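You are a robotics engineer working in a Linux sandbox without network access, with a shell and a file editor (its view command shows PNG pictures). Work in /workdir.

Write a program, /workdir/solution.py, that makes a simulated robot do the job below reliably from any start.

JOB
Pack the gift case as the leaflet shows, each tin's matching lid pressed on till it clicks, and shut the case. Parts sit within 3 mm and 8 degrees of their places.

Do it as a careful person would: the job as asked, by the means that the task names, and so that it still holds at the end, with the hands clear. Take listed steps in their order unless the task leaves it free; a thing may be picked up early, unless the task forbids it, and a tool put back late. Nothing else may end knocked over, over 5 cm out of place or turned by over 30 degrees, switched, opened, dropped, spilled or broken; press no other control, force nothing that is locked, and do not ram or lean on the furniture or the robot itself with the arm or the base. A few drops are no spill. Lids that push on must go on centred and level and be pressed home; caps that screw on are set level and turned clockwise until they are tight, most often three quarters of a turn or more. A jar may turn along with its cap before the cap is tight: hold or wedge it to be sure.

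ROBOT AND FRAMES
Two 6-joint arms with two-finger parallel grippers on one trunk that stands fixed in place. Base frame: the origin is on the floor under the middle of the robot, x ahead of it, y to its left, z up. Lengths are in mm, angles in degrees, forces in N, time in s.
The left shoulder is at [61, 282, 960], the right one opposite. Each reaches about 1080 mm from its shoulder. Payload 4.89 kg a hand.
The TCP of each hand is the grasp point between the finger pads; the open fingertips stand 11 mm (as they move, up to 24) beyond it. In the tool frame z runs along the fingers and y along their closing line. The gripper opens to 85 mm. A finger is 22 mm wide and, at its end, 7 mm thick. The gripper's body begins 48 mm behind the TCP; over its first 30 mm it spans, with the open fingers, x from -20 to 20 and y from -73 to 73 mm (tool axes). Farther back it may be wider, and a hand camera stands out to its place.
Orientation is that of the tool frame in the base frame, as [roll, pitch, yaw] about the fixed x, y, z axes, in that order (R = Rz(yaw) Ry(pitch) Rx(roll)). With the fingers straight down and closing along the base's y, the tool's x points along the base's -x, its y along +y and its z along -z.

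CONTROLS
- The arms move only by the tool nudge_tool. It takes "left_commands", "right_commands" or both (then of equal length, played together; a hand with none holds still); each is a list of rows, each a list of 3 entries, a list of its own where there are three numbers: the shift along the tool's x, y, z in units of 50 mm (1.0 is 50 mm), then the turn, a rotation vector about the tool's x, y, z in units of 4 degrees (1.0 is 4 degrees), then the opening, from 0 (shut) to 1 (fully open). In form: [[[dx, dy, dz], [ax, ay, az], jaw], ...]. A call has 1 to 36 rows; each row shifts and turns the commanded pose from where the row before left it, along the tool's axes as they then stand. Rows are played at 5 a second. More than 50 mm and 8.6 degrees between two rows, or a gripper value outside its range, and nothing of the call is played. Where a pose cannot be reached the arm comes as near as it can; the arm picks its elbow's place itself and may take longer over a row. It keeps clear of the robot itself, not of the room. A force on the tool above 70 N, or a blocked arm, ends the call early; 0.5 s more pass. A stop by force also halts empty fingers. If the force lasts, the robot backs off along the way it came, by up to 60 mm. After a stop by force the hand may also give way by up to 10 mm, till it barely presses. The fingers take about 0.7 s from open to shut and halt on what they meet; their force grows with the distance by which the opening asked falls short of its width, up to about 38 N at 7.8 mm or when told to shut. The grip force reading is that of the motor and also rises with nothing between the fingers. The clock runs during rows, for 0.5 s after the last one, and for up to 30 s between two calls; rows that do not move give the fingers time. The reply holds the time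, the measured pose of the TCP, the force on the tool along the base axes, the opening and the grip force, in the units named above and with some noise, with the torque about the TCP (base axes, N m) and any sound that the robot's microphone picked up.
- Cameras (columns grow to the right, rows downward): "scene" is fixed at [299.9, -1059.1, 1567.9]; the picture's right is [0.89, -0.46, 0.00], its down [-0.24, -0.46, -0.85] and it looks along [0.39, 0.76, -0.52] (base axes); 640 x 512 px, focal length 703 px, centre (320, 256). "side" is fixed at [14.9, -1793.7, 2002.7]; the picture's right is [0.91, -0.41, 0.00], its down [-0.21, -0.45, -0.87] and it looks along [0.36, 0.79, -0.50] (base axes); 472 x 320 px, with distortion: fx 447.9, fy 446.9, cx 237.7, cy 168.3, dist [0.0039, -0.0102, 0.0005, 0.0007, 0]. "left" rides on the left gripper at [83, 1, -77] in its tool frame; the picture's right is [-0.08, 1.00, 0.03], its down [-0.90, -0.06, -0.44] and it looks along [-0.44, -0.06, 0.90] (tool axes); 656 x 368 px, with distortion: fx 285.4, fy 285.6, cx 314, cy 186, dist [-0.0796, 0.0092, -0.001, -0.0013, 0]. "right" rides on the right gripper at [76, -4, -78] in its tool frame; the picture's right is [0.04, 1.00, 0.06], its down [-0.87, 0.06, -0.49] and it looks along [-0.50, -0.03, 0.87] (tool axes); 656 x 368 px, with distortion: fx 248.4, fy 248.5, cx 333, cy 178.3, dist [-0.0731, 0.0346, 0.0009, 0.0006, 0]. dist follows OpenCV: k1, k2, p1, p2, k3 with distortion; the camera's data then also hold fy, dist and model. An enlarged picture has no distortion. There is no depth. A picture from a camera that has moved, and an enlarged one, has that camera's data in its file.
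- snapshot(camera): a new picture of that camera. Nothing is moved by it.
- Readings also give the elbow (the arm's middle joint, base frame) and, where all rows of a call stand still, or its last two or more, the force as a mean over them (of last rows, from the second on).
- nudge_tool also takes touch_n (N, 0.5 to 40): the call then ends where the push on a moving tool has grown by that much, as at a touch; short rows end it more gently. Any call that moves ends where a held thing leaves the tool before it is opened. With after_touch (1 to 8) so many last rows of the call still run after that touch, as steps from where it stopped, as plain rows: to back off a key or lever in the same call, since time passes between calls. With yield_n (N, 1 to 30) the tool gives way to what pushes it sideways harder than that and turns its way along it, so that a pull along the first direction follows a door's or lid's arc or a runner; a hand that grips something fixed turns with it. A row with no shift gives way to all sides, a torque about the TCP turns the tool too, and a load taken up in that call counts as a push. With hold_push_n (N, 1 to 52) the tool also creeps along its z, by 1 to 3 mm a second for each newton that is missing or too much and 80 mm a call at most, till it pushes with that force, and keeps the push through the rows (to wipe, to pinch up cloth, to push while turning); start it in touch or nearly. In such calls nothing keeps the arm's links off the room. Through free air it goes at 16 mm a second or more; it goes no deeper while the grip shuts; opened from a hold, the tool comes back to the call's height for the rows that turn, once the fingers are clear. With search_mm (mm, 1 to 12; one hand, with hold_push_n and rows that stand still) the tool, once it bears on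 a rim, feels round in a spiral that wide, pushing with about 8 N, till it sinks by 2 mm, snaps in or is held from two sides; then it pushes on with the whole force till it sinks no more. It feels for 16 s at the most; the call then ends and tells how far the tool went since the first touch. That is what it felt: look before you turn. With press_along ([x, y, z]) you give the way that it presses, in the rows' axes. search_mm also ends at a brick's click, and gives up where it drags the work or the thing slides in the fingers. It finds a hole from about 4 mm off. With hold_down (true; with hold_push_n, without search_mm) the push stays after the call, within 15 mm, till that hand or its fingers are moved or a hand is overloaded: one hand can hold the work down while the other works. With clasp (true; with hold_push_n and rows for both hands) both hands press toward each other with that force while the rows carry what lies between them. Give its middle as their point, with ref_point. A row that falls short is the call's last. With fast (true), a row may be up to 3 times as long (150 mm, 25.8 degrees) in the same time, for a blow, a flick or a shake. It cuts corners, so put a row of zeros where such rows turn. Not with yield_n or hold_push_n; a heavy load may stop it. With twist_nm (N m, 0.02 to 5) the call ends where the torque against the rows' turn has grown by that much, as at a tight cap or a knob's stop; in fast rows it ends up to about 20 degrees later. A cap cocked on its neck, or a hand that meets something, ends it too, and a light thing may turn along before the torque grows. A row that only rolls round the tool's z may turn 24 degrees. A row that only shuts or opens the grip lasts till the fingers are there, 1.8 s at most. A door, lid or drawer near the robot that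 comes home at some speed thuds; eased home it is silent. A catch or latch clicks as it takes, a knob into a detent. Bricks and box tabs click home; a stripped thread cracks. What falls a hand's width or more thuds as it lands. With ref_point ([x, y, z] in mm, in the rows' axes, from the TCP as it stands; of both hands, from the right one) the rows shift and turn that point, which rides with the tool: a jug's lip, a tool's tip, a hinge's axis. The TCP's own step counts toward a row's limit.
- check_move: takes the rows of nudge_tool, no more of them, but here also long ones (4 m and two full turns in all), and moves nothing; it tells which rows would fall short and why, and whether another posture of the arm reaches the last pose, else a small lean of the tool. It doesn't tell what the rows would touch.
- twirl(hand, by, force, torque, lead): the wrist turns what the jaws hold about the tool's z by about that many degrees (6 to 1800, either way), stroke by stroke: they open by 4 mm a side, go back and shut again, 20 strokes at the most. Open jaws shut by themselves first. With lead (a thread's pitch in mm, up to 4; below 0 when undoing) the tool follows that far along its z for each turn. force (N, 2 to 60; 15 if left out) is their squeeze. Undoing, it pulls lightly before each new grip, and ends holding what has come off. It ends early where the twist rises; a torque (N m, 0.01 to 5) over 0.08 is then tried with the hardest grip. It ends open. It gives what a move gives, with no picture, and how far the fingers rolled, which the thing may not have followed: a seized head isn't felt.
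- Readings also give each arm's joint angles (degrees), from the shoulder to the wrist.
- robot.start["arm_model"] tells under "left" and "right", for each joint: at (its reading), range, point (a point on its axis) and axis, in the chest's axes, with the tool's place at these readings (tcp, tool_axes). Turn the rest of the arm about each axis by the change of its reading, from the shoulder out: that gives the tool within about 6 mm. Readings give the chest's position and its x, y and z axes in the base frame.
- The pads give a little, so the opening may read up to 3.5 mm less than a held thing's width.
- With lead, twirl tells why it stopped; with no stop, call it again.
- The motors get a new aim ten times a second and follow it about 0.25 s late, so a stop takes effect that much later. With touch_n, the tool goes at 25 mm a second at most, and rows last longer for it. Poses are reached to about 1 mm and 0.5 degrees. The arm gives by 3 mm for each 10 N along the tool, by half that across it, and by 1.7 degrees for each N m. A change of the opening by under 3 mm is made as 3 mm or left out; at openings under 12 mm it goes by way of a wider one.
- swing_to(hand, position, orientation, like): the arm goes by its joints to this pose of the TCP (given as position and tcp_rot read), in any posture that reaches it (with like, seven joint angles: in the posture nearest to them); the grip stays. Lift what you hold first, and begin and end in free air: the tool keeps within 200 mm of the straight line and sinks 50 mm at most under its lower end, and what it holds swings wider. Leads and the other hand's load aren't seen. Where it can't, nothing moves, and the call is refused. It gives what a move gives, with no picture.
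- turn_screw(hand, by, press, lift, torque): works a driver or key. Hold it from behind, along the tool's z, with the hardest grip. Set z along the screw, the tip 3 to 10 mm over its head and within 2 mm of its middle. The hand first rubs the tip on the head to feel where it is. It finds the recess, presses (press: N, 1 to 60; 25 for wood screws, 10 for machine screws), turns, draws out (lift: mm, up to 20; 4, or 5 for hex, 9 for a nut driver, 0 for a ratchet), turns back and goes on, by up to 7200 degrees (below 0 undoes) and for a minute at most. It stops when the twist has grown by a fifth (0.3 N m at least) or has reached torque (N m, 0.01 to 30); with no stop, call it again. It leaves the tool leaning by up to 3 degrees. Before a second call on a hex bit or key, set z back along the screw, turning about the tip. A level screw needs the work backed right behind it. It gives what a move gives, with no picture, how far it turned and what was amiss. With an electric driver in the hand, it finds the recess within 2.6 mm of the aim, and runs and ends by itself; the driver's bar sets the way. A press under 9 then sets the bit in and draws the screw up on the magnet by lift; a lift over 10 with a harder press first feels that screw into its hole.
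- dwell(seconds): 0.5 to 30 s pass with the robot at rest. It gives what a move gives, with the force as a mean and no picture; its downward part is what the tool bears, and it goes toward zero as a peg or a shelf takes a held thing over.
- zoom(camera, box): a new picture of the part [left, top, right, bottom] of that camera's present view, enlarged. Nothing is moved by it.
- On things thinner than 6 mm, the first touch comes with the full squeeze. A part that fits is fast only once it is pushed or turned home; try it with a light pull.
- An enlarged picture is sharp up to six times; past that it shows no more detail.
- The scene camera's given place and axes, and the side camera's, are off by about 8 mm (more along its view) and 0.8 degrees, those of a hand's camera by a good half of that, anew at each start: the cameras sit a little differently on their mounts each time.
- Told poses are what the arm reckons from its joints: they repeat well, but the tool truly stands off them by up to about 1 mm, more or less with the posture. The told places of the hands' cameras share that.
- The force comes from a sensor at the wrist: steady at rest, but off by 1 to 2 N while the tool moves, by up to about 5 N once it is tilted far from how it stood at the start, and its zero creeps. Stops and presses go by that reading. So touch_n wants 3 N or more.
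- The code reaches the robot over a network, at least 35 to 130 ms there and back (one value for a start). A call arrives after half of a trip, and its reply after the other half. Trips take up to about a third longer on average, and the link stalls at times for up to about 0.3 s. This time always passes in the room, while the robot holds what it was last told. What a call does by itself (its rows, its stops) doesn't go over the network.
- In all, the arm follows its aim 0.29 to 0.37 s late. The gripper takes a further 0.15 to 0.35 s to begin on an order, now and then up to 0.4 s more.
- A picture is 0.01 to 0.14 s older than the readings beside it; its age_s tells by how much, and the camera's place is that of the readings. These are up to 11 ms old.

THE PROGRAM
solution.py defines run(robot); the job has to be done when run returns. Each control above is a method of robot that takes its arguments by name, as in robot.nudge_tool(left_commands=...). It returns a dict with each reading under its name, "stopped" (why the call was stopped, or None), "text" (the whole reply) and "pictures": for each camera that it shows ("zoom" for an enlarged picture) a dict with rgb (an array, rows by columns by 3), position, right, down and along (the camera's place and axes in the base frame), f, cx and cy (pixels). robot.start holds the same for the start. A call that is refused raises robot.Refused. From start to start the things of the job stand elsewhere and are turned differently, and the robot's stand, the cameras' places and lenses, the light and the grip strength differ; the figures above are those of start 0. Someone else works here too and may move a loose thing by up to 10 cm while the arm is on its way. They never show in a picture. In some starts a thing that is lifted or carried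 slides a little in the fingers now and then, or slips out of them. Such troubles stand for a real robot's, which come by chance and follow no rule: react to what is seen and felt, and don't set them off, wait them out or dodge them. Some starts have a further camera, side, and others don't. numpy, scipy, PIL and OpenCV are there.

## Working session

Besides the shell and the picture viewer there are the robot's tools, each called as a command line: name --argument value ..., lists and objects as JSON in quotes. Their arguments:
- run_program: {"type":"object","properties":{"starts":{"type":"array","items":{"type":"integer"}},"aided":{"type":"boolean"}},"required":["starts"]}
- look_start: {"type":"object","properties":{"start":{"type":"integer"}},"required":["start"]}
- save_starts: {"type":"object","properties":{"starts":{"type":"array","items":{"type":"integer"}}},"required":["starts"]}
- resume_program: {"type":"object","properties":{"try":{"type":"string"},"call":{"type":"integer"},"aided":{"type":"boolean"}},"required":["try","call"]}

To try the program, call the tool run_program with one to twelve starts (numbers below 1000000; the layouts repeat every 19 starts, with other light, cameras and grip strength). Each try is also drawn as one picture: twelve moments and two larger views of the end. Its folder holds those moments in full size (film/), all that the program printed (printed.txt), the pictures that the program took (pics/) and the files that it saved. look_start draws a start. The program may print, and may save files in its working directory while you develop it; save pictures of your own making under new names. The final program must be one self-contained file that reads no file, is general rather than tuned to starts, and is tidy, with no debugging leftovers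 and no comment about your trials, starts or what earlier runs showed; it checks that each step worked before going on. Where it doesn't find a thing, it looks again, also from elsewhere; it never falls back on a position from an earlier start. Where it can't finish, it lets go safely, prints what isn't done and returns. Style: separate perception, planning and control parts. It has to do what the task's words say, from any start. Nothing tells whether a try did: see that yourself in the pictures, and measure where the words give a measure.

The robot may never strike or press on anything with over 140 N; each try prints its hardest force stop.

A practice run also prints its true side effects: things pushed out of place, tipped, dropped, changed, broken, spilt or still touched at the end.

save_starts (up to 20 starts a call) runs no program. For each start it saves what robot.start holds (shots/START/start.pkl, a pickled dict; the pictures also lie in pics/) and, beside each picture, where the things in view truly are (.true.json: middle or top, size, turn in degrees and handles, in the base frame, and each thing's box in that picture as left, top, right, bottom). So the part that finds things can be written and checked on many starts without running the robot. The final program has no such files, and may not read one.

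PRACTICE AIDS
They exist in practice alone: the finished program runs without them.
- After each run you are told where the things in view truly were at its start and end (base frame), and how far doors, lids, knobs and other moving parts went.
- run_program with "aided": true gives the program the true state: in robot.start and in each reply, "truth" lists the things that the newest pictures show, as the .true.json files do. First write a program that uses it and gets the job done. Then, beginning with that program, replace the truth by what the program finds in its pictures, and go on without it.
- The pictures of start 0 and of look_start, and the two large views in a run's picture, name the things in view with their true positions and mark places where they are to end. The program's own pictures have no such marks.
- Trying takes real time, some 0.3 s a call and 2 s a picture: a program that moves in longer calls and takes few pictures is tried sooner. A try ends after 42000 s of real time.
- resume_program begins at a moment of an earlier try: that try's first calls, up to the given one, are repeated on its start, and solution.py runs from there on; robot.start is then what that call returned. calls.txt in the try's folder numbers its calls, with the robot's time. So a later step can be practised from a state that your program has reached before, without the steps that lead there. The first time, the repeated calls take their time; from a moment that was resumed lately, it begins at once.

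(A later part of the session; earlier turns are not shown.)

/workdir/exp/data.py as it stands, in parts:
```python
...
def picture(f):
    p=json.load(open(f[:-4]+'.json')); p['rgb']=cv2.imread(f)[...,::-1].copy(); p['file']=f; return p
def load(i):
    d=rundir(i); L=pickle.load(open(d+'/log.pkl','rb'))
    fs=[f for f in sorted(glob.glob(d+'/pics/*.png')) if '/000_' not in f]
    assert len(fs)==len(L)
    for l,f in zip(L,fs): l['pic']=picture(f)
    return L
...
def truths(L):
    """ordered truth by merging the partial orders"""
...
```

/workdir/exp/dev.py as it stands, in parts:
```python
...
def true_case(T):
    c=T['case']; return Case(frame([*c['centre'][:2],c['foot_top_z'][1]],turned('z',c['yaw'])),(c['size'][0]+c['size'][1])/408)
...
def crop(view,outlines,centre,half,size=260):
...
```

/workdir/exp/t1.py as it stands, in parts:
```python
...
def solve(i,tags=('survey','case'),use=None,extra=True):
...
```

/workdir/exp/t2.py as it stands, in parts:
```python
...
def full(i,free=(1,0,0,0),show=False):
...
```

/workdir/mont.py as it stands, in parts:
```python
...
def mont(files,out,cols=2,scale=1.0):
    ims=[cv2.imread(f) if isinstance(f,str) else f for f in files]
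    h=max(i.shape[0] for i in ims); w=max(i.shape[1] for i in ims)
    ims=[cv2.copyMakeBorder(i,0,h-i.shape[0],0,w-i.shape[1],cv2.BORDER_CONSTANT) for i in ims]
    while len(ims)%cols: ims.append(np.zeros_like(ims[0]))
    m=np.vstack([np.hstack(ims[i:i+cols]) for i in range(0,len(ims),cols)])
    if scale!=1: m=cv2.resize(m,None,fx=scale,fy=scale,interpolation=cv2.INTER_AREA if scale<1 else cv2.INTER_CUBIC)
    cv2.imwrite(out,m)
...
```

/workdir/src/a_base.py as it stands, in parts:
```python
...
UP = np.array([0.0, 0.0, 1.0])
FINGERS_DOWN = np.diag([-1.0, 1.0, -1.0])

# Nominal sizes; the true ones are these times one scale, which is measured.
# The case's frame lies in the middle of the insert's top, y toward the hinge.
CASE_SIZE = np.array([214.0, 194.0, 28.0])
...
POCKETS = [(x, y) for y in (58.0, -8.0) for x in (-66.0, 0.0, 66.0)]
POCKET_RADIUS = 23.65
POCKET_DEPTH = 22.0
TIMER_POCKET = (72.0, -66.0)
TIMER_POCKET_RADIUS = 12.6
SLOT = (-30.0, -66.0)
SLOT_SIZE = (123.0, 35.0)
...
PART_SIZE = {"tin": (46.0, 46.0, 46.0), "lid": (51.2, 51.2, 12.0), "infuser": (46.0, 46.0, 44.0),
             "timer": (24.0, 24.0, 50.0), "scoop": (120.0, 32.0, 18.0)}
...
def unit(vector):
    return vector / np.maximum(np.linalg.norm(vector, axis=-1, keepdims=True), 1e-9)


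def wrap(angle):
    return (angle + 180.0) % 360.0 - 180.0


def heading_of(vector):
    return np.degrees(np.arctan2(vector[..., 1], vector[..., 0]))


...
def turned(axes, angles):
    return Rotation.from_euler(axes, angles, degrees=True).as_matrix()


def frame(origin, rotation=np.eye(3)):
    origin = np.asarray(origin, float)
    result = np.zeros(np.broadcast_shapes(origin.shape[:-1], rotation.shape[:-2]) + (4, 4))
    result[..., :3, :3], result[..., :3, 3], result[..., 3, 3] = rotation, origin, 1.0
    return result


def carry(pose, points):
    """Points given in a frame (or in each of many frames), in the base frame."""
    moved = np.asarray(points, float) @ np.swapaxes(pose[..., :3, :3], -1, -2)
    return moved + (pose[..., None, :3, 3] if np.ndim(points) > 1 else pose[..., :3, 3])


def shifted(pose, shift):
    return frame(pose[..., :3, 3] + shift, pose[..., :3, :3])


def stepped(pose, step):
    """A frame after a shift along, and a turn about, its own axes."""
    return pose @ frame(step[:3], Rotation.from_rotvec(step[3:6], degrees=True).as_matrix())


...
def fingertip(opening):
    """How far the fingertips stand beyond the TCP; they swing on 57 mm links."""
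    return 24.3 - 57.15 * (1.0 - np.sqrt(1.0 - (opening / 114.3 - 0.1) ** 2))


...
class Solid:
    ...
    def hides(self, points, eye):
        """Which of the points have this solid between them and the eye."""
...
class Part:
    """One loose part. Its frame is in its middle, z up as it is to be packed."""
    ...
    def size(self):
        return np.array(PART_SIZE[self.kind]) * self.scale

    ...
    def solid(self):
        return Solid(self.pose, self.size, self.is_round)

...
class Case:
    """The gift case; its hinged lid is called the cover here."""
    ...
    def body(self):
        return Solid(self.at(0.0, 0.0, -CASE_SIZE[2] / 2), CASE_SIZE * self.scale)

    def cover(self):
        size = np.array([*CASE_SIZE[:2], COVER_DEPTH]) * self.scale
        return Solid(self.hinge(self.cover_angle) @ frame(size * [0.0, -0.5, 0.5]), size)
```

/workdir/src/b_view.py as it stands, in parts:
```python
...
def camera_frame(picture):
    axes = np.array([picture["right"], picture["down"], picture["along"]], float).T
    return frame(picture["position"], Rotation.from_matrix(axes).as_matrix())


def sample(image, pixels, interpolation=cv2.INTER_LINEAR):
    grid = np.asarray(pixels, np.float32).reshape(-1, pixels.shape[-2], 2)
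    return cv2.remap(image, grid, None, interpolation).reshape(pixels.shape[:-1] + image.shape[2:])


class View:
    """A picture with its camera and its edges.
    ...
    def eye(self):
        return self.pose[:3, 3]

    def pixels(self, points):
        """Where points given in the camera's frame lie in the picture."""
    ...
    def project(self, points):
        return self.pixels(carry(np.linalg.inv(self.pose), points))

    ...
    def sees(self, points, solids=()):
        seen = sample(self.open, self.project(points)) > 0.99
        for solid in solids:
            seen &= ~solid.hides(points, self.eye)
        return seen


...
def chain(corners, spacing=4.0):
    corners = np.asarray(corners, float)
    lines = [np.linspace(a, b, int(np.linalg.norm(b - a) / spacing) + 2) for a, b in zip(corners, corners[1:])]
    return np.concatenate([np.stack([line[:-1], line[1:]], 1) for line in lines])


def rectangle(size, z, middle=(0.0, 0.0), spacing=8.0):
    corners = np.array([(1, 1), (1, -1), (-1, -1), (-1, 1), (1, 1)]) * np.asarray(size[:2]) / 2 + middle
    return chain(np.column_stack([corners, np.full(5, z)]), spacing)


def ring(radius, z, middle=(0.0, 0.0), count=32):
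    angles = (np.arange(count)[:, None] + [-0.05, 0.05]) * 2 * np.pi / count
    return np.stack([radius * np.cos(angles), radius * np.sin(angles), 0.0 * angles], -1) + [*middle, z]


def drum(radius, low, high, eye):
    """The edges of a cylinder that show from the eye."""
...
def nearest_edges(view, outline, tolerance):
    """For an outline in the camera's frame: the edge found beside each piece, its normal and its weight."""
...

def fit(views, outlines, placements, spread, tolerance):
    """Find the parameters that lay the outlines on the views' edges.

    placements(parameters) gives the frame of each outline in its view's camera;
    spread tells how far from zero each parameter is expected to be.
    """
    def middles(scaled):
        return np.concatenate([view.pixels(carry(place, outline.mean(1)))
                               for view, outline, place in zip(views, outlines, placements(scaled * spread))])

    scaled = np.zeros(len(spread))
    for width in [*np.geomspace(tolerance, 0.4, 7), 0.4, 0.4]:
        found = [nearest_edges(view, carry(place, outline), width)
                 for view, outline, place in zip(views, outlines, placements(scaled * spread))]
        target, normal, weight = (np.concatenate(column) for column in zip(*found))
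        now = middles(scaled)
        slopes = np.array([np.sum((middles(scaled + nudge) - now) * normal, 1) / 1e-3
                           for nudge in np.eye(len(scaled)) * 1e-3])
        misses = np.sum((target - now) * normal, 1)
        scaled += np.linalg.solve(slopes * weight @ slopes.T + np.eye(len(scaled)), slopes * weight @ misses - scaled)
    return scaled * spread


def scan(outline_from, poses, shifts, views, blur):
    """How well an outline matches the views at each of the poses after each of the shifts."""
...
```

```bash
cd /workdir && sed -i 's/POCKET_RADIUS = 23.65/POCKET_RADIUS = 23.75/; s/TIMER_POCKET_RADIUS = 12.6/TIMER_POCKET_RADIUS = 12.75/' src/a_base.py
cat > src/b_view2.py <<'EOF'
def pad_outline(opening):
    """The edges of both finger pads that a hand's camera sees, in the tool frame."""
    face = [(11, 1.45, 3.3), (11, 6.65, 3.3), (11, 6.65, 37.4), (11, 1.45, 37.4), (11, 1.45, 3.3)]
    rubber = [(8, 0.1, 0), (-11, 0.1, 0), (-11, 0.1, 37)]
    pad = np.concatenate([chain(face, 2.0), chain(rubber, 2.0)]) * [1, 1, -1] + [0, opening / 2, fingertip(opening)]
    return np.concatenate([pad, pad * [1, -1, 1]])


def finger_clouds(opening):
    inner, tip = opening / 2, fingertip(opening)
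    pad = [(x, inner + y, tip - z) for x in (-11, 11) for y, z in ((0, 1), (7, 1), (13, 6), (15, 38), (0, 38))]
    link = [(x, y, tip - z) for x in (-20, 20) for y, z in
            ((inner, 39), (inner + 28, 33), (0.6 * inner + 55, 67), (0.3 * inner, 70), (0.8 * inner, 45))]
    return np.array([np.array(cloud) * [1, side, 1] for cloud in (pad, link) for side in (1, -1)])


def case_outline(case, filled=()):
    """The rim and the empty pockets, in the case's frame."""
    rim = rectangle(CASE_SIZE - 0.5, 0.0)
    pieces = {pocket: ring(POCKET_RADIUS, 0.0, pocket, 20) for pocket in POCKETS}
    pieces[TIMER_POCKET] = ring(TIMER_POCKET_RADIUS, 0.0, TIMER_POCKET, 16)
    pieces[SLOT] = rectangle(SLOT_SIZE, 0.0, SLOT)
    empty = [outline for pocket, outline in pieces.items() if pocket not in filled]
    return np.concatenate([rim[rim[:, :, 1].min(1) < rim[:, :, 1].max() - 1.0], *empty]) * case.scale


def lattice(reach, step):
    """Shifts on a grid that reaches so far along x, y and z."""
    axes = [np.arange(-(size // step), size // step + 1) * step for size in reach]
    return np.stack(np.meshgrid(*axes, indexing="ij"), -1).reshape(-1, 3)


def best_of(outline_from, poses, shifts, views, blur):
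    scores = scan(outline_from, poses, shifts, views, blur)
    pose, shift = np.unravel_index(np.argmax(scores), scores.shape)
    return scores.max(), shifted(poses[pose], shifts[shift])


def support(views, outlines, pose):
    """The share of the outlines that lies on edges."""
    weights = [nearest_edges(view, carry(np.linalg.inv(view.pose) @ pose, outline), 0.8)[2]
               for view, outline in zip(views, outlines)]
    return np.concatenate(weights).sum() / (sum(map(len, weights)) + 5.0)


class HandCamera:
    """A camera on a hand. How it sits on its mount is measured from the fingers and the case."""

    def __init__(self, picture, tool):
        self.told = np.linalg.inv(tool) @ camera_frame(picture)
        self.mount = np.zeros(6)
        self.pads = self.pad_view = None

    def view(self, picture, opening):
        tool = camera_frame(picture) @ np.linalg.inv(self.told)
        return View(picture, self.mount, carry(tool, finger_clouds(opening)))

    def find_pads(self, pictures, opening):
        """Find the fingers in the mean of some pictures, where all else is washed out."""
        self.mount[:] = 0.0
        self.pads = pad_outline(opening)
        self.pad_view = View({**pictures[0], "rgb": np.mean([picture["rgb"] for picture in pictures], 0)}, self.mount)
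        self.pad_view.told = self.told
        shifts = lattice((21.0, 21.0, 18.0), 1.5) * [1, 1, 2] @ self.told[:3, :3].T
        _, tool = best_of(lambda eye: self.pads, np.eye(4)[None], shifts, [self.pad_view], 0.7)
        self.mount[:3] = -tool[:3, 3] @ self.told[:3, :3]


def find_case(views):
    """A rough place for the empty case: its outline is tried on the darkest patches of the bench."""
    grid = np.stack(np.meshgrid(*(np.arange(low, high, 10.0) for low, high in WORK_SPACE[:2]),
                                np.mean(WORK_SPACE[2]), indexing="ij"), -1)[:, :, 0]
    seen = np.array([view.sees(grid) for view in views])
    colours = np.array([sample(view.rgb, view.project(grid)) for view in views])
    paleness = colours[..., 1] + 2.0 * np.abs(colours[..., 1] - colours[..., 0])
    paleness = cv2.blur(((paleness * seen).sum(0) + 100.0) / (seen.sum(0) + 0.3), (17, 17))
    nominal = case_outline(Case(np.eye(4), 1.0))
    turns = turned("z", np.arange(0.0, 360.0, 5.0)[:, None])
    found = []
    for _ in range(3):
        spot = grid[np.unravel_index(np.argmin(paleness), paleness.shape)]
        paleness[np.linalg.norm(grid - spot, axis=-1) < 120.0] = np.inf
        view = max(views, key=lambda view: view.sees(nominal.mean(1) + spot).mean() + unit(view.eye - spot)[2])

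        def on_ray(point, height):
            return view.eye + (point - view.eye) * (height - view.eye[2]) / (point[2] - view.eye[2])

        _, pose = max((best_of(lambda eye: nominal[::2], frame(on_ray(spot, height), turns), lattice((50, 50, 0), 5.0),
                               [view], 3.0) for height in np.arange(*WORK_SPACE[2], 20.0)), key=lambda hit: hit[0])
        to_camera = np.linalg.inv(view.pose) @ pose
        pose = stepped(pose, fit([view], [nominal], lambda step: [stepped(to_camera, step)],
                                 np.array([5.0, 5.0, 15.0, 0.0, 0.0, 3.0]), 4.0))
        for scale in np.arange(0.85, 1.15, 0.01):
            case = Case(frame(view.eye + (pose[:3, 3] - view.eye) * scale, pose[:3, :3]), scale)
            found.append((scan(lambda eye: nominal * scale, case.pose[None], np.zeros((1, 3)), views, 3.0).max(), case))
    return max(found, key=lambda hit: hit[0])[1]


def calibrate(case, cameras, views):
    """Fit the case's place and scale together with both mounts. Returns the outline's support."""
    outline = case_outline(case)
    shown = [(view, outline[view.sees(carry(case.pose, outline.mean(1)), [case.cover()])]) for view in views]
    views, outlines = zip(*[(view, part) for view, part in shown if len(part) > len(outline) / 4])

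    def placements(step):
        for camera, first, change in zip(cameras, mounts, step[7:19].reshape(2, 6)):
            camera.mount[:] = first + change
        pose = stepped(case.pose, step) @ np.diag([1.0 + step[6]] * 3 + [1.0])
        places = [np.linalg.inv(view.pose) @ shifted(pose, slack) for view, slack in zip(views, step[19:].reshape(-1, 3))]
        return places + [np.linalg.inv(camera.pad_view.pose) for camera in cameras]

    mounts = [camera.mount.copy() for camera in cameras]
    spread = np.array([5, 5, 10, 0, 0, 2, 0.03] + [1, 1, 2, 0.4, 0.4, 0.4] * 2 + [0.2] * 3 * len(views))
    step = fit([*views, *(camera.pad_view for camera in cameras)], [*outlines, *(camera.pads for camera in cameras)],
               placements, spread, 4.0)
    placements(step)
    case.pose, case.scale = stepped(case.pose, step), case.scale * (1.0 + step[6])
    return support(views, [part * (1.0 + step[6]) for part in outlines], case.pose)


EOF
python - <<'EOF'
s=open('/workdir/src/a_base.py').read()
s=s.replace('''FINGERS_DOWN = np.diag([-1.0, 1.0, -1.0])
''','''FINGERS_DOWN = np.diag([-1.0, 1.0, -1.0])
WORK_SPACE = ((420.0, 1200.0), (-850.0, 850.0), (690.0, 850.0))
''')
open('/workdir/src/a_base.py','w').write(s)
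EOF
cd exp && cat > t4.py <<'EOF'
from dev import *
import pickle
def setup(i,tags=('survey',)):
    L=data.load(i); T=data.truths(L)
    cams={}
    for side in('left','right'):
        ls=[l for l in L if l['side']==side and l['tag']=='survey']
        cams[side]=HandCamera(ls[0]['pic'],ls[0]['tool']); cams[side].find_pads([l['pic'] for l in ls],np.mean([l['opening'] for l in ls]))
    for l in L: 
        if l['tag'] in tags: l['view']=cams[l['side']].view(l['pic'],l['opening'])
    return L,T,cams
if __name__=='__main__':
  out={}
  for i in range(19):
    t=time.time(); L,T,cams=setup(i,('survey','case')); tc=true_case(T); t1=time.time()
    V=[l['view'] for l in L if l['tag']=='survey']
    def err(c): return np.r_[c.pose[:3,3]-tc.pose[:3,3],wrap(heading_of(c.pose[:3,0])-heading_of(tc.pose[:3,0])),100*(c.scale/tc.scale-1)]
    case=find_case(V); e0=err(case); t2=time.time()
    s=calibrate(case,list(cams.values()),V); e1=err(case); m1=np.r_[cams['left'].mount,cams['right'].mount]; t3=time.time()
    out[i]=(case.pose.copy(),case.scale,m1)
    s2=calibrate(case,list(cams.values()),[l['view'] for l in L if 'view' in l]); m2=np.r_[cams['left'].mount,cams['right'].mount]
    out[i]+=(case.pose.copy(),case.scale,m2)
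    print(i,np.round(e0,1),e1,err(case),'%.2f %.2f'%(s,s2),np.round(m2-m1,1),'%.1f %.1f %.1f'%(t1-t,t2-t1,t3-t2))
  pickle.dump(out,open('calib.pkl','wb'))
EOF
python t4.py
```

```text
0 [-1.4  3.4 -2.1 -0.3  0.7] [-0.45  0.47 -0.06 -0.42  0.28] [-0.25  0.58 -0.2  -0.42  0.19] 0.89 0.89 [-0.  -0.1  0.1 -0.   0.  -0.   0.1  0.  -0.2 -0.  -0.   0. ] 0.8 3.2 0.3
1 [-0.4  0.9  4.5 -0.2 -0.9] [0.35 0.27 0.16 0.46 0.14] [0.06 0.18 0.17 0.48 0.1 ] 0.88 0.88 [-0.   0.1 -0.2  0.  -0.  -0.  -0.   0.   0.1  0.1 -0.   0. ] 0.8 3.1 0.3
2 [ 1.9 -0.1 -3.   0.8  0.7] [-0.35 -0.33 -0.03  0.23  0.12] [ 0.13 -0.08  0.17  0.22  0.11] 0.81 0.84 [-0.  -0.1  0.  -0.1  0.   0.   0.  -0.1  0.1 -0.   0.   0.1] 0.7 3.2 0.3
3 [-2.5  2.9 -1.7 -0.2  0.5] [-0.23  0.45 -0.83 -0.47  0.24] [ 0.81  0.41  0.04 -0.46  0.23] 0.65 0.81 [ 0.  -0.3  0.  -0.2 -0.  -0.  -1.6  1.1 -0.1  0.8  0.6 -0.5] 0.8 3.2 0.3
4 [ 0.8 -1.5 -5.5  0.6  1.5] [-0.38 -0.21  0.04  0.21  0.15] [-0.43 -0.35  0.1   0.23  0.13] 0.83 0.86 [ 0.   0.1 -0.3  0.  -0.  -0.  -0.  -0.1  0.4 -0.  -0.  -0. ] 0.8 3.2 0.2
5 [ 0.3  0.9  0.1 -0.2 -0.4] [ 0.36  0.53 -0.88  0.4  -0.04] [ 0.01  0.78 -0.82  0.41 -0.14] 0.83 0.80 [-0.1  0.1 -0.5  0.   0.   0.  -0.1 -0.1  0.3  0.   0.  -0. ] 0.8 3.1 0.2
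6 [ 0.8  1.2  1.  -0.3  0. ] [ 0.15 -0.06 -0.2  -0.08 -0.12] [ 0.86 -0.13 -0.25 -0.05 -0.06] 0.89 0.87 [-0.  -0.2  0.3 -0.1 -0.  -0.   0.1 -0.1  0.1 -0.1 -0.  -0. ] 0.8 3.1 0.3
7 [-3.4 -0.6 -0.3 -0.3 -0.2] [-0.68  0.51  0.02 -0.24 -0.14] [-0.33  0.    0.02 -0.22 -0.11] 0.78 0.81 [ 0.  -0.1  0.1 -0.  -0.  -0.   0.1 -0.1 -0.1 -0.  -0.1 -0. ] 0.8 3.1 0.3
8 [0.4 0.5 2.1 0.2 0.1] [-0.29  0.01 -0.48  0.05  0.11] [-0.14 -0.67  0.54  0.03  0.08] 0.86 0.83 [ 0.2  0.  -0.3 -0.1 -0.1 -0.   0.  -0.1  0.1 -0.1 -0.   0. ] 0.8 3.2 0.2
9 [ 1.5  0.6 -2.2 -0.2  0.2] [ 0.33  0.06 -0.21 -0.21  0.08] [ 0.19  0.16 -0.42 -0.24  0.03] 0.85 0.76 [ 0.  0. -0.  0.  0.  0. -0.  0. -0.  0. -0. -0.] 0.8 3.6 0.3
10 [ 1.6 -1.1  1.2  0.   0.4] [ 0.79 -1.47  0.43 -0.27  0.25] [ 0.47 -0.57  0.93 -0.26  0.03] 0.87 0.86 [-0.2  0.  -0.1  0.   0.1 -0.  -0.2  0.   0.   0.   0.1  0. ] 0.9 3.4 0.2
11 [-0.8  1.4  1.3 -0.  -0.5] [-0.16 -0.38 -0.42  0.16 -0.01] [-0.23 -0.18 -0.1   0.16 -0.11] 0.81 0.81 [-0.  -0.  -0.2 -0.   0.  -0.  -0.  -0.   0.   0.   0.   0. ] 0.8 3.1 0.3
12 [0.8 1.3 0.1 0.3 0.4] [1.42 0.74 0.37 0.23 0.03] [ 1.31  0.36  0.38  0.26 -0.01] 0.89 0.85 [-0.   0.1 -0.4  0.   0.  -0.   0.1 -0.1  0.2  0.  -0.   0. ] 0.8 3.2 0.3
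13 [ 1.1 -3.6  3.8  0.1 -0.6] [ 0.91 -0.84 -0.68  0.24 -0.11] [ 0.04 -0.77  0.    0.33 -0.42] 0.86 0.73 [ 0.   0.1  0.   0.1 -0.1 -0.1 -0.   0.2 -0.4  0.1 -0.  -0.1] 0.8 3.1 0.1
14 [-1.4 -1.   0.4  0.5 -0.2] [-0.09  0.03 -0.15  0.34 -0.02] [-0.37  0.08 -0.11  0.33 -0.01] 0.88 0.88 [ 0.   0.1 -0.2  0.1  0.   0.  -0.   0.   0.2  0.   0.   0. ] 0.8 3.0 0.2
15 [-1.7  0.3  1.4 -0.4 -0.1] [ 0.42  0.36 -0.92 -0.37  0.19] [ 0.15  0.54 -0.25 -0.38  0.01] 0.86 0.83 [ 0.   0.  -0.  -0.  -0.  -0.  -0.  -0.  -0.   0.   0.1  0. ] 0.8 3.0 0.2
16 [-0.6  0.9 -1.7 -0.3  0. ] [ 0.18 -0.73 -0.81 -0.22 -0.02] [ 0.08 -0.35 -0.75 -0.21 -0.02] 0.86 0.87 [-0.1 -0.   0.   0.   0.  -0.  -0.   0.  -0.1  0.   0.  -0. ] 0.8 3.0 0.2
17 [ 1.5 -2.3  1.9  0.1  0.1] [ 0.29 -0.51 -0.42  0.48  0.03] [ 0.62 -0.56 -0.43  0.46  0.02] 0.89 0.87 [ 0.1 -0.2  0.1 -0.1 -0.   0.   0.  -0.1  0.  -0.  -0.   0. ] 0.8 3.0 0.2
18 [ 0.4  4.6 -1.5 -0.5  0.5] [-0.27  0.33  0.05 -0.45  0.01] [-0.32  0.14  0.21 -0.45  0.  ] 0.88 0.88 [ 0.   0.  -0.1  0.  -0.  -0.   0.  -0.   0.   0.  -0.  -0. ] 0.8 3.1 0.3
```

```bash
cd /workdir/exp && python - <<'EOF'
from t4 import *
C=pickle.load(open('calib.pkl','rb'))
M=np.array([C[i][5] for i in C]).reshape(-1,6); print(M.std(0),np.abs(M).max(0)); print(C[3][2],C[3][5])
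L,T,cams=setup(3); print(cams['right'].mount)
EOF
```

```text
[2.89 2.48 5.75 0.33 0.31 0.27] [ 9.7   6.04 13.23  0.85  0.62  0.59]
[ 1.64 -0.66  0.62 -0.41 -0.55 -0.05  6.15 -3.4  -5.38 -0.03 -0.04  0.45] [ 1.69 -0.92  0.65 -0.6  -0.57 -0.06  4.55 -2.31 -5.51  0.76  0.51 -0.04]
[ 6. -3. -6.  0.  0.  0.]
```

```bash
cd /workdir && python - <<'EOF'
s=open('src/b_view.py').read()
s=s.replace("def fit(views, outlines, placements, spread, tolerance):","def fit(views, outlines, placements, spread, tolerance, guess=0.0):")
s=s.replace("    scaled = np.zeros(len(spread))\n","    scaled = guess / np.maximum(spread, 1e-9)\n")
open('src/b_view.py','w').write(s)
s=open('src/b_view2.py').read()
s=s.replace("""    step = fit([*views,""","""    slacks = [best_of(lambda eye: part, case.pose[None], lattice((16, 16, 0), 1.0), [view], 1.5)[1] - case.pose
              for view, part in zip(views, outlines)]
    guess = np.concatenate([np.zeros(19), *(slack[:3, 3] for slack in slacks)])
    step = fit([*views,""").replace("placements, spread, 4.0)\n    placements(step)","placements, spread, 2.0, guess)\n    placements(step)").replace("[1, 1, 2, 0.4, 0.4, 0.4]","[2, 2, 3, 0.5, 0.5, 0.5]")
open('src/b_view2.py','w').write(s)
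EOF
cd exp && python t4.py | cut -c1-200 | sed -n '4p;10p;14p' && python - <<'EOF'
from t4 import *
C=pickle.load(open('calib.pkl','rb'))
# sharp zooms of run 004 (start 3) for shapes
import json
ims=[]
for f,side,name in(('069_zoom','right','scoop'),):
    v=View(data.picture(f'/workdir/runs/004_start3/pics/{f}.png'),C[3][5][6:])
    ims.append(cv2.resize(v.rgb[140:270,130:230,::-1].astype(np.uint8),None,fx=4,fy=4,interpolation=cv2.INTER_CUBIC))
    ims.append(cv2.resize(v.rgb[130:260,400:500,::-1].astype(np.uint8),None,fx=4,fy=4,interpolation=cv2.INTER_CUBIC))
v=data.picture('/workdir/runs/005_start3/pics/068_zoom.png'); ims.append(cv2.resize(v['rgb'][243:373,370:470,::-1].astype(np.uint8),None,fx=4,fy=4,interpolation=cv2.INTER_CUBIC))
for i in(4,5,10,12,14):
    L=data.load(i); T=data.truths(L); c=np.array(T['bamboo scoop']['centre'])
    l=min([l for l in L if l['tag']=='close'],key=lambda l:np.linalg.norm(l['tool'][:3,3]-c)); v=View(l['pic'],C[i][5][6:])
    P=frame(c,turned('z',T['bamboo scoop']['yaw']))
    ims.append(crop(v,[carry(P,np.array([[70,0,0.],[72,0,0],[74,0,0]]))],c,75,520))
mont.mont(ims,'../view/m.png',4,0.9)
EOF
```

```text
3 [-2.5  2.9 -1.7 -0.2  0.5] [ 0.41  0.23 -0.23 -0.44  0.23] [ 0.81  0.38  0.05 -0.44  0.24] 0.87 0.82 [-0.  -0.1 -0.  -0.1  0.   0.  -0.1 -0.1  0.2 -0.1  0.1  0. ] 0.7 3.3 0.3
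9 [ 1.5  0.6 -2.2 -0.2  0.2] [ 0.25  0.08 -0.3  -0.21  0.09] [ 0.19  0.16 -0.42 -0.24  0.03] 0.85 0.76 [ 0. -0. -0. -0.  0.  0. -0. -0.  0.  0.  0. -0.] 0.8 3.1 0.3
13 [ 1.1 -3.6  3.8  0.1 -0.6] [ 0.94 -0.79 -0.81  0.25 -0.1 ] [ 0.04 -0.77 -0.01  0.33 -0.42] 0.86 0.73 [ 0.   0.   0.   0.1 -0.1 -0.1 -0.1  0.2 -0.4  0.1 -0.  -0.1] 0.8 3.1 0.2
```

View /workdir/view/m.png

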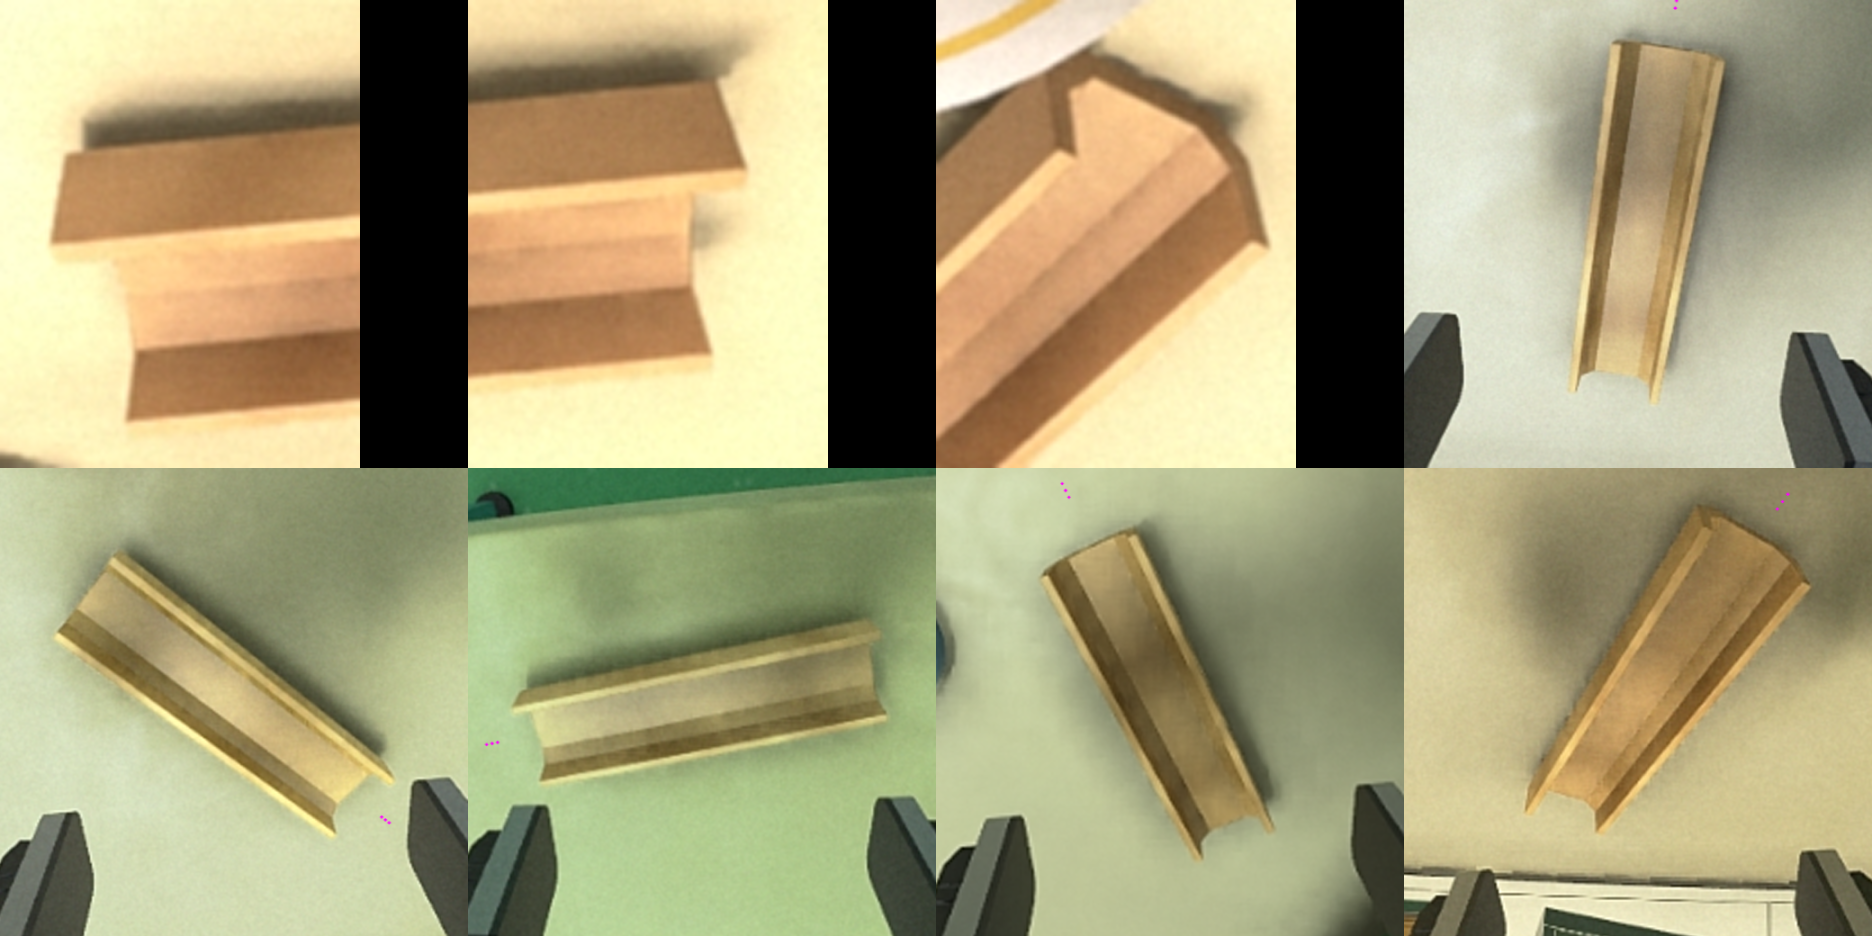

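```bash
cd /workdir && cat > src/b_view3.py <<'EOF'
SCOOP_HALF = [(8.0, -9.0), (16.0, -4.0), (16.0, 9.0), (13.0, 9.0), (13.0, -2.5), (7.0, -6.0)]
SCOOP_PROFILE = np.array(SCOOP_HALF + [(-y, z) for y, z in SCOOP_HALF[::-1]] + SCOOP_HALF[:1])
SCOOP_EDGES = np.concatenate([chain([(-60, y, z), (60, y, z)], 12.0) for y, z in SCOOP_PROFILE[1:]]
                             + [chain([(x, y, z) for y, z in SCOOP_PROFILE]) for x in (-60, 60)])


def scoop_outline(eye):
    """Those edges of the scoop that none of its faces hides."""
    middle = SCOOP_EDGES.mean(1)[:, None]
    ray = eye - middle
    corner = (SCOOP_PROFILE[:-1] - middle[..., 1:]) @ [1, -1j]
    face, sight = np.diff(SCOOP_PROFILE, axis=0) @ [1, 1j], ray[..., 1:] @ [1, 1j]
    on_ray, on_face = np.array([(corner * face).imag, (corner * sight).imag]) / ((sight.conj() * face).imag + 1e-9)
    hit = (on_ray > 1e-4) & (on_face > 0) & (on_face < 1) & (np.abs(middle[..., 0] + on_ray * ray[..., 0]) < 60)
    return SCOOP_EDGES[~hit.any(1)]


def part_outline(part, eye):
    """The edges of a part that show from the eye, both in the part's frame."""
    eye = eye / part.scale
    if not part.is_round:
        return scoop_outline(eye) * part.scale
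    pieces = [drum(*shape, eye) for shape in DRUMS[part.kind]]
    pieces += [ring(radius, z) for radius, z in RINGS[part.kind] if (eye[2] - z) * np.sign(z) > 0.3 * np.linalg.norm(eye)]
    return np.concatenate(pieces) * part.scale


DRUMS = {"tin": [(23.0, -21.5, 21.5)], "lid": [(25.6, -6.0, 4.5)], "infuser": [(23.0, -22.0, 22.0)],
         "timer": [(12.0, 20.0, 25.0), (12.0, -25.0, -20.0)]}
RINGS = {"tin": [(20.0, 23.0)], "lid": [(19.4, 6.0), (20.6, 6.0), (23.5, -6.0)], "infuser": [(22.0, 22.0)], "timer": []}


EOF
cd exp && cat > t5.py <<'EOF'
from dev import *
import pickle
C=pickle.load(open('calib.pkl','rb'))
def scene(i,tags=('close',),which=3):
    L=data.load(i); T=data.truths(L); case=Case(C[i][which].copy(),C[i][which+1]); cams={}
    for k,side in enumerate(('left','right')):
        l=[l for l in L if l['side']==side][0]; cams[side]=HandCamera(l['pic'],l['tool']); cams[side].mount[:]=C[i][which+2][6*k:6*k+6]
    L=[l for l in L if l['tag'] in tags]
    for l in L: l['view']=cams[l['side']].view(l['pic'],l['opening'])
    parts=[]
    for k,t in T.items():
        if ' ' in k:
            p=Part(k.split()[1],k.split()[0],case.scale); p.pose=frame([*t['centre'][:2],case.table+p.size[2]/2],turned('z',t['yaw'])); parts.append(p)
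    return L,T,case,parts,cams
def closest(L,p):
    l=min([l for l in L if l['tag']=='close'],key=lambda l:np.linalg.norm(l['tool'][:3,3]-p.pose[:3,3]))
    return l if np.linalg.norm((l['tool'][:3,3]-p.pose[:3,3])[:2])<25 else None
if __name__=='__main__':
  acc={}; rows=[]; E={}
  for i in range(19):
    L,T,case,parts,cams=scene(i)
    for p in parts:
        l=closest(L,p)
        if l is None: continue
        v=l['view']; P=np.linalg.inv(v.pose)@p.pose; o=part_outline(p,np.linalg.inv(P)[:3,3]); o=o[v.sees(carry(p.pose,o.mean(1)))]
        st=fit([v],[o],lambda s:[stepped(P,s)],np.array([3,3,.1,0,0,0 if p.is_round else 2]),1.0); 
        s2=fit([v],[o],lambda s:[stepped(P,s)],np.array([3,3,3,3,3,0 if p.is_round else 2]),0.6,st); 
        P=stepped(P,st); E.setdefault(p.kind,[]).append(np.r_[st[[0,1,5]],s2[2],np.hypot(*s2[3:5])])
        tg,n,w=nearest_edges(v,carry(P,o),0.4); m=o.mean(1); a=v.pixels(carry(P,m)); n=unit(n)
        rad=unit(m*[1,1,0]) if p.is_round else np.sign(m*[0,1,0])
        J=np.stack([np.sum((v.pixels(carry(P,m+d))-a)*n,1) for d in(rad,UP)],1); r=np.sum((tg-a)*n,1)
        eye=np.linalg.inv(P)[:3,3]
        for mm,oo,j,rr,ww in zip(m/p.scale,o,J,r,w):
            if p.is_round:
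                key=(p.kind,round(np.hypot(*mm[:2]),1),round(mm[2],1) if abs(oo[0,2]-oo[1,2])<1e-6 else 99)
                key+=(int(np.round(unit(mm[:2])@unit(eye[:2]))),)
            else:
                if abs(oo[0,0]-oo[1,0])<1e-6: continue
                key=(p.kind,round(abs(mm[1]),1),round(mm[2],1),0)
            acc.setdefault(key,[]).append((*j,rr,ww))
  for k in sorted(acc):
    a=np.array(acc[k]); w=a[:,3]; J=a[:,:2]
    x=np.linalg.solve(J.T*w@J+np.eye(2)*(0.05*w.sum()+1),J.T*w@a[:,2])
    print(k[0],*map(float,k[1:]),len(a),'w%.2f'%w.mean(),x)
  for k in E: print(k,np.mean(E[k],0),np.std(E[k],0))
EOF
python t5.py
```

```text
infuser 22.0 22.0 -1.0 200 w0.56 [-0.03  0.14]
infuser 22.0 22.0 0.0 208 w0.75 [-0.03  0.2 ]
infuser 22.0 22.0 1.0 200 w0.77 [-0.07 -0.12]
infuser 23.0 -22.0 0.0 49 w0.61 [0.01 0.09]
infuser 23.0 -22.0 1.0 200 w0.26 [-0.33  0.03]
infuser 23.0 22.0 -1.0 200 w0.49 [-0.19  0.03]
infuser 23.0 22.0 0.0 208 w0.34 [-0.05 -0.66]
infuser 23.0 22.0 1.0 200 w0.42 [0.14 0.18]
infuser 23.0 99.0 0.0 226 w0.43 [0.12 0.  ]
lid 19.4 6.0 -1.0 1002 w0.26 [-0.51 -0.33]
lid 19.4 6.0 0.0 1004 w0.32 [-0.48 -0.19]
lid 19.4 6.0 1.0 1002 w0.41 [-0.42  0.08]
lid 20.6 6.0 -1.0 1002 w0.77 [0.1  0.12]
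lid 20.6 6.0 0.0 1004 w0.73 [ 0.16 -0.04]
lid 20.6 6.0 1.0 1002 w0.65 [ 0.18 -0.18]
lid 25.6 -6.0 0.0 208 w0.47 [-0.22 -0.08]
lid 25.6 -6.0 1.0 1002 w0.76 [-0.05 -0.21]
lid 25.6 4.5 -1.0 1002 w0.82 [-0.15  0.07]
lid 25.6 4.5 0.0 1004 w0.70 [-0.06 -0.05]
lid 25.6 4.5 1.0 1002 w0.56 [-0.15 -0.  ]
lid 25.6 99.0 0.0 378 w0.62 [-0.13  0.  ]
scoop 7.0 -6.0 0.0 330 w0.21 [0.68 0.88]
scoop 13.0 -2.5 0.0 231 w0.65 [0.13 0.23]
scoop 13.0 9.0 0.0 417 w0.75 [ 0.13 -0.29]
scoop 16.0 -4.0 0.0 187 w0.80 [-0.08 -0.07]
scoop 16.0 9.0 0.0 417 w0.83 [-0.05 -0.05]
timer 12.0 -25.0 0.0 72 w0.62 [ 0.05 -0.02]
timer 12.0 -25.0 1.0 206 w0.66 [-0.12  0.29]
timer 12.0 -20.0 -1.0 206 w0.30 [-0.02 -0.07]
timer 12.0 -20.0 0.0 196 w0.53 [-0.05 -0.11]
timer 12.0 -20.0 1.0 206 w0.56 [-0.24 -0.03]
timer 12.0 20.0 0.0 72 w0.88 [-0.07 -0.14]
timer 12.0 20.0 1.0 206 w0.59 [-0.08 -0.09]
timer 12.0 25.0 -1.0 206 w0.46 [-0.18 -0.27]
timer 12.0 25.0 0.0 196 w0.68 [-0.01 -0.56]
timer 12.0 25.0 1.0 206 w0.59 [-0.06 -0.29]
timer 12.0 99.0 0.0 80 w0.70 [-0.05 -0.  ]
tin 20.0 23.0 -1.0 981 w0.48 [-0.34 -0.06]
tin 20.0 23.0 0.0 982 w0.48 [-0.3  -0.03]
tin 20.0 23.0 1.0 981 w0.54 [-0.34 -0.14]
tin 23.0 -21.5 0.0 228 w0.59 [0.14 0.04]
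tin 23.0 -21.5 1.0 981 w0.66 [-0.02  0.02]
tin 23.0 21.5 -1.0 981 w0.79 [-0.19  0.19]
tin 23.0 21.5 0.0 982 w0.67 [ 0.01 -0.35]
tin 23.0 21.5 1.0 981 w0.14 [-0.08  0.27]
tin 23.0 99.0 0.0 1126 w0.53 [ 0.11 -0.  ]
tin [-0.01  0.06  0.   -1.16  0.95] [0.73 0.67 0.   0.59 0.33]
lid [ 0.02  0.05  0.   -0.6   0.93] [0.63 0.65 0.   0.95 0.54]
infuser [-0.04 -0.13  0.   -0.76  1.01] [0.4  0.45 0.   0.58 0.49]
timer [-0.04 -0.09  0.   -1.74  0.4 ] [0.4  0.43 0.   0.97 0.3 ]
scoop [-0.15  0.03  0.13  0.02  1.47] [0.5  0.56 0.28 0.57 0.73]
```

```bash
cd /workdir/exp && cat > t6.py <<'EOF'
from t5 import *
import matplotlib; matplotlib.use('Agg')
EOF
python -c "import matplotlib" ; cat > t6.py <<'EOF'
from t5 import *
pts=[]
foam=np.array([(x,y,0) for x in(-99,-33,33,99) for y in(25,87,-38)],float)
for i in range(19):
    L,T,case,parts,cams=scene(i,('survey','close'))
    wb={}
    for side in cams:
        f=[]
        for l in L:
            v=l['view']; W=carry(case.pose,foam*case.scale); m=v.sees(W,[case.cover()])
            if l['side']==side and m.sum()>5: f.append(np.log(np.median(sample(cv2.blur(v.rgb,(3,3)),v.project(W))[m],0)))
        f=np.array(f); wb[side]=np.median(f,0); 
        if i<6: print(i,side,np.exp(wb[side]),(f-f[:,1:2]).std(0),f[:,1].std())
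    for l in L:
        v=l['view']
        for p in parts:
            if p.kind=='tin': q=np.concatenate([ring(23,z).mean(1) for z in(14,18)]); n=unit(q*[1,1,0])
            elif p.kind=='scoop': q=np.array([(x,0,-4.) for x in range(-50,51,5)]); n=UP
            else: q=ring(p.size[0]*.25,PART_SIZE[p.kind][2]/2).mean(1); n=UP
            W=carry(p.pose,q*p.scale); m=v.sees(W,[case.cover(),case.body()]+[o.solid() for o in parts if o is not p])&(np.sum(unit(v.eye-W)*(n@p.pose[:3,:3].T),1)>0.35)
            if m.sum()>8: pts.append((p.colour,p.kind,np.log(np.median(sample(v.rgb,v.project(W))[m],0)+1)-wb[l['side']]))
            if p.kind=='lid' and p.colour=='white':
                W=carry(p.pose,ring(45,-6).mean(1)); m=v.sees(W,[case.cover()])
                if m.sum()>20: pts.append(('table','t',np.log(np.median(sample(v.rgb,v.project(W))[m],0)+1)-wb[l['side']]))
im=np.full((900,1800,3),110,np.uint8)
col=dict(red=(0,0,255),green=(0,200,0),blue=(255,80,0),yellow=(0,255,255),white=(255,255,255),steel=(0,0,0),sand=(0,140,255),bamboo=(20,60,120),table=(255,0,255))
for g in np.arange(-2,2.1,.5):
    cv2.line(im,(int(400+g*300),0),(int(400+g*300),900),(90,90,90)); cv2.line(im,(0,int(250-g*300)),(1800,int(250-g*300)),(90,90,90)); cv2.putText(im,'%.1f'%g,(0,int(250-g*300)),0,.5,(0,0,0)); cv2.putText(im,'%.1f'%g,(int(400+g*300),890),0,.5,(0,0,0));cv2.putText(im,'%.1f'%g,(int(1300+g*300),870),0,.5,(0,0,0))
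for c,k,x in pts:
    cv2.circle(im,(int(400+(x[0]-x[1])*300),int(250-(x[2]-x[1])*300)),3,col[c],-1 if k!='tin' else 1)
    cv2.circle(im,(int(1300+x.max()*300),int(250-(x[2]-x[1])*300)),3,col[c],-1 if k!='tin' else 1)
cv2.imwrite('../view/m.png',im)
for c in col:
    a=np.array([x for cc,k,x in pts if cc==c]); a=np.c_[a[:,0]-a[:,1],a[:,2]-a[:,1],a.max(1)]; print(c,*np.percentile(a,[5,50,95],axis=0).T)
EOF
python t6.py
```

```text
0 left [96.53 92.88 95.73] [0.01 0.   0.01] 0.039171353
0 right [81.47 75.45 73.09] [0.01 0.   0.  ] 0.015516554
1 left [113.    93.94  88.69] [0. 0. 0.] 0.08117211
1 right [108.14  87.42  87.37] [0. 0. 0.] 0.054467227
2 left [90.47 82.15 73.22] [0.01 0.   0.  ] 0.06521282
2 right [90.5  76.91 72.15] [0.01 0.   0.  ] 0.043729663
3 left [119.92 110.8   97.34] [0.01 0.   0.01] 0.04216812
3 right [129.81 110.92  98.74] [0.01 0.   0.01] 0.062062003
4 left [107.98  98.36  92.19] [0. 0. 0.] 0.0
4 right [100.05  95.32  91.61] [0.01 0.   0.  ] 0.020387411
5 left [110.78 101.01  94.13] [0.01 0.   0.  ] 0.014016628
5 right [108.44 104.24  98.12] [0.01 0.   0.  ] 0.025206327
red [0.33 0.75 0.92] [-0.32 -0.11  0.08] [0.06 0.66 0.88]
green [-0.56 -0.46 -0.27] [-1.15 -0.86 -0.32] [0.21 0.81 1.03]
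blue [-0.84 -0.62 -0.36] [0.21 0.31 0.43] [0.13 0.72 1.08]
yellow [-0.16 -0.    0.09] [-1.07 -0.74 -0.27] [0.32 0.86 1.09]
white [-0.16 -0.09 -0.04] [-0.07  0.02  0.12] [0.42 0.95 1.18]
steel [-0.26 -0.21 -0.17] [-0.    0.03  0.06] [-0.84 -0.33  0.26]
sand [0.01 0.08 0.14] [-0.48 -0.35 -0.24] [0.42 0.75 0.89]
bamboo [0.03 0.09 0.14] [-0.5  -0.29 -0.18] [0.32 0.68 0.81]
table [-0.15 -0.08 -0.02] [-0.22 -0.1  -0.02] [0.58 0.82 0.98]Traceback (most recent call last):
  File "<string>", line 1, in <module>
    import matplotlib
ModuleNotFoundError: No module named 'matplotlib'
```

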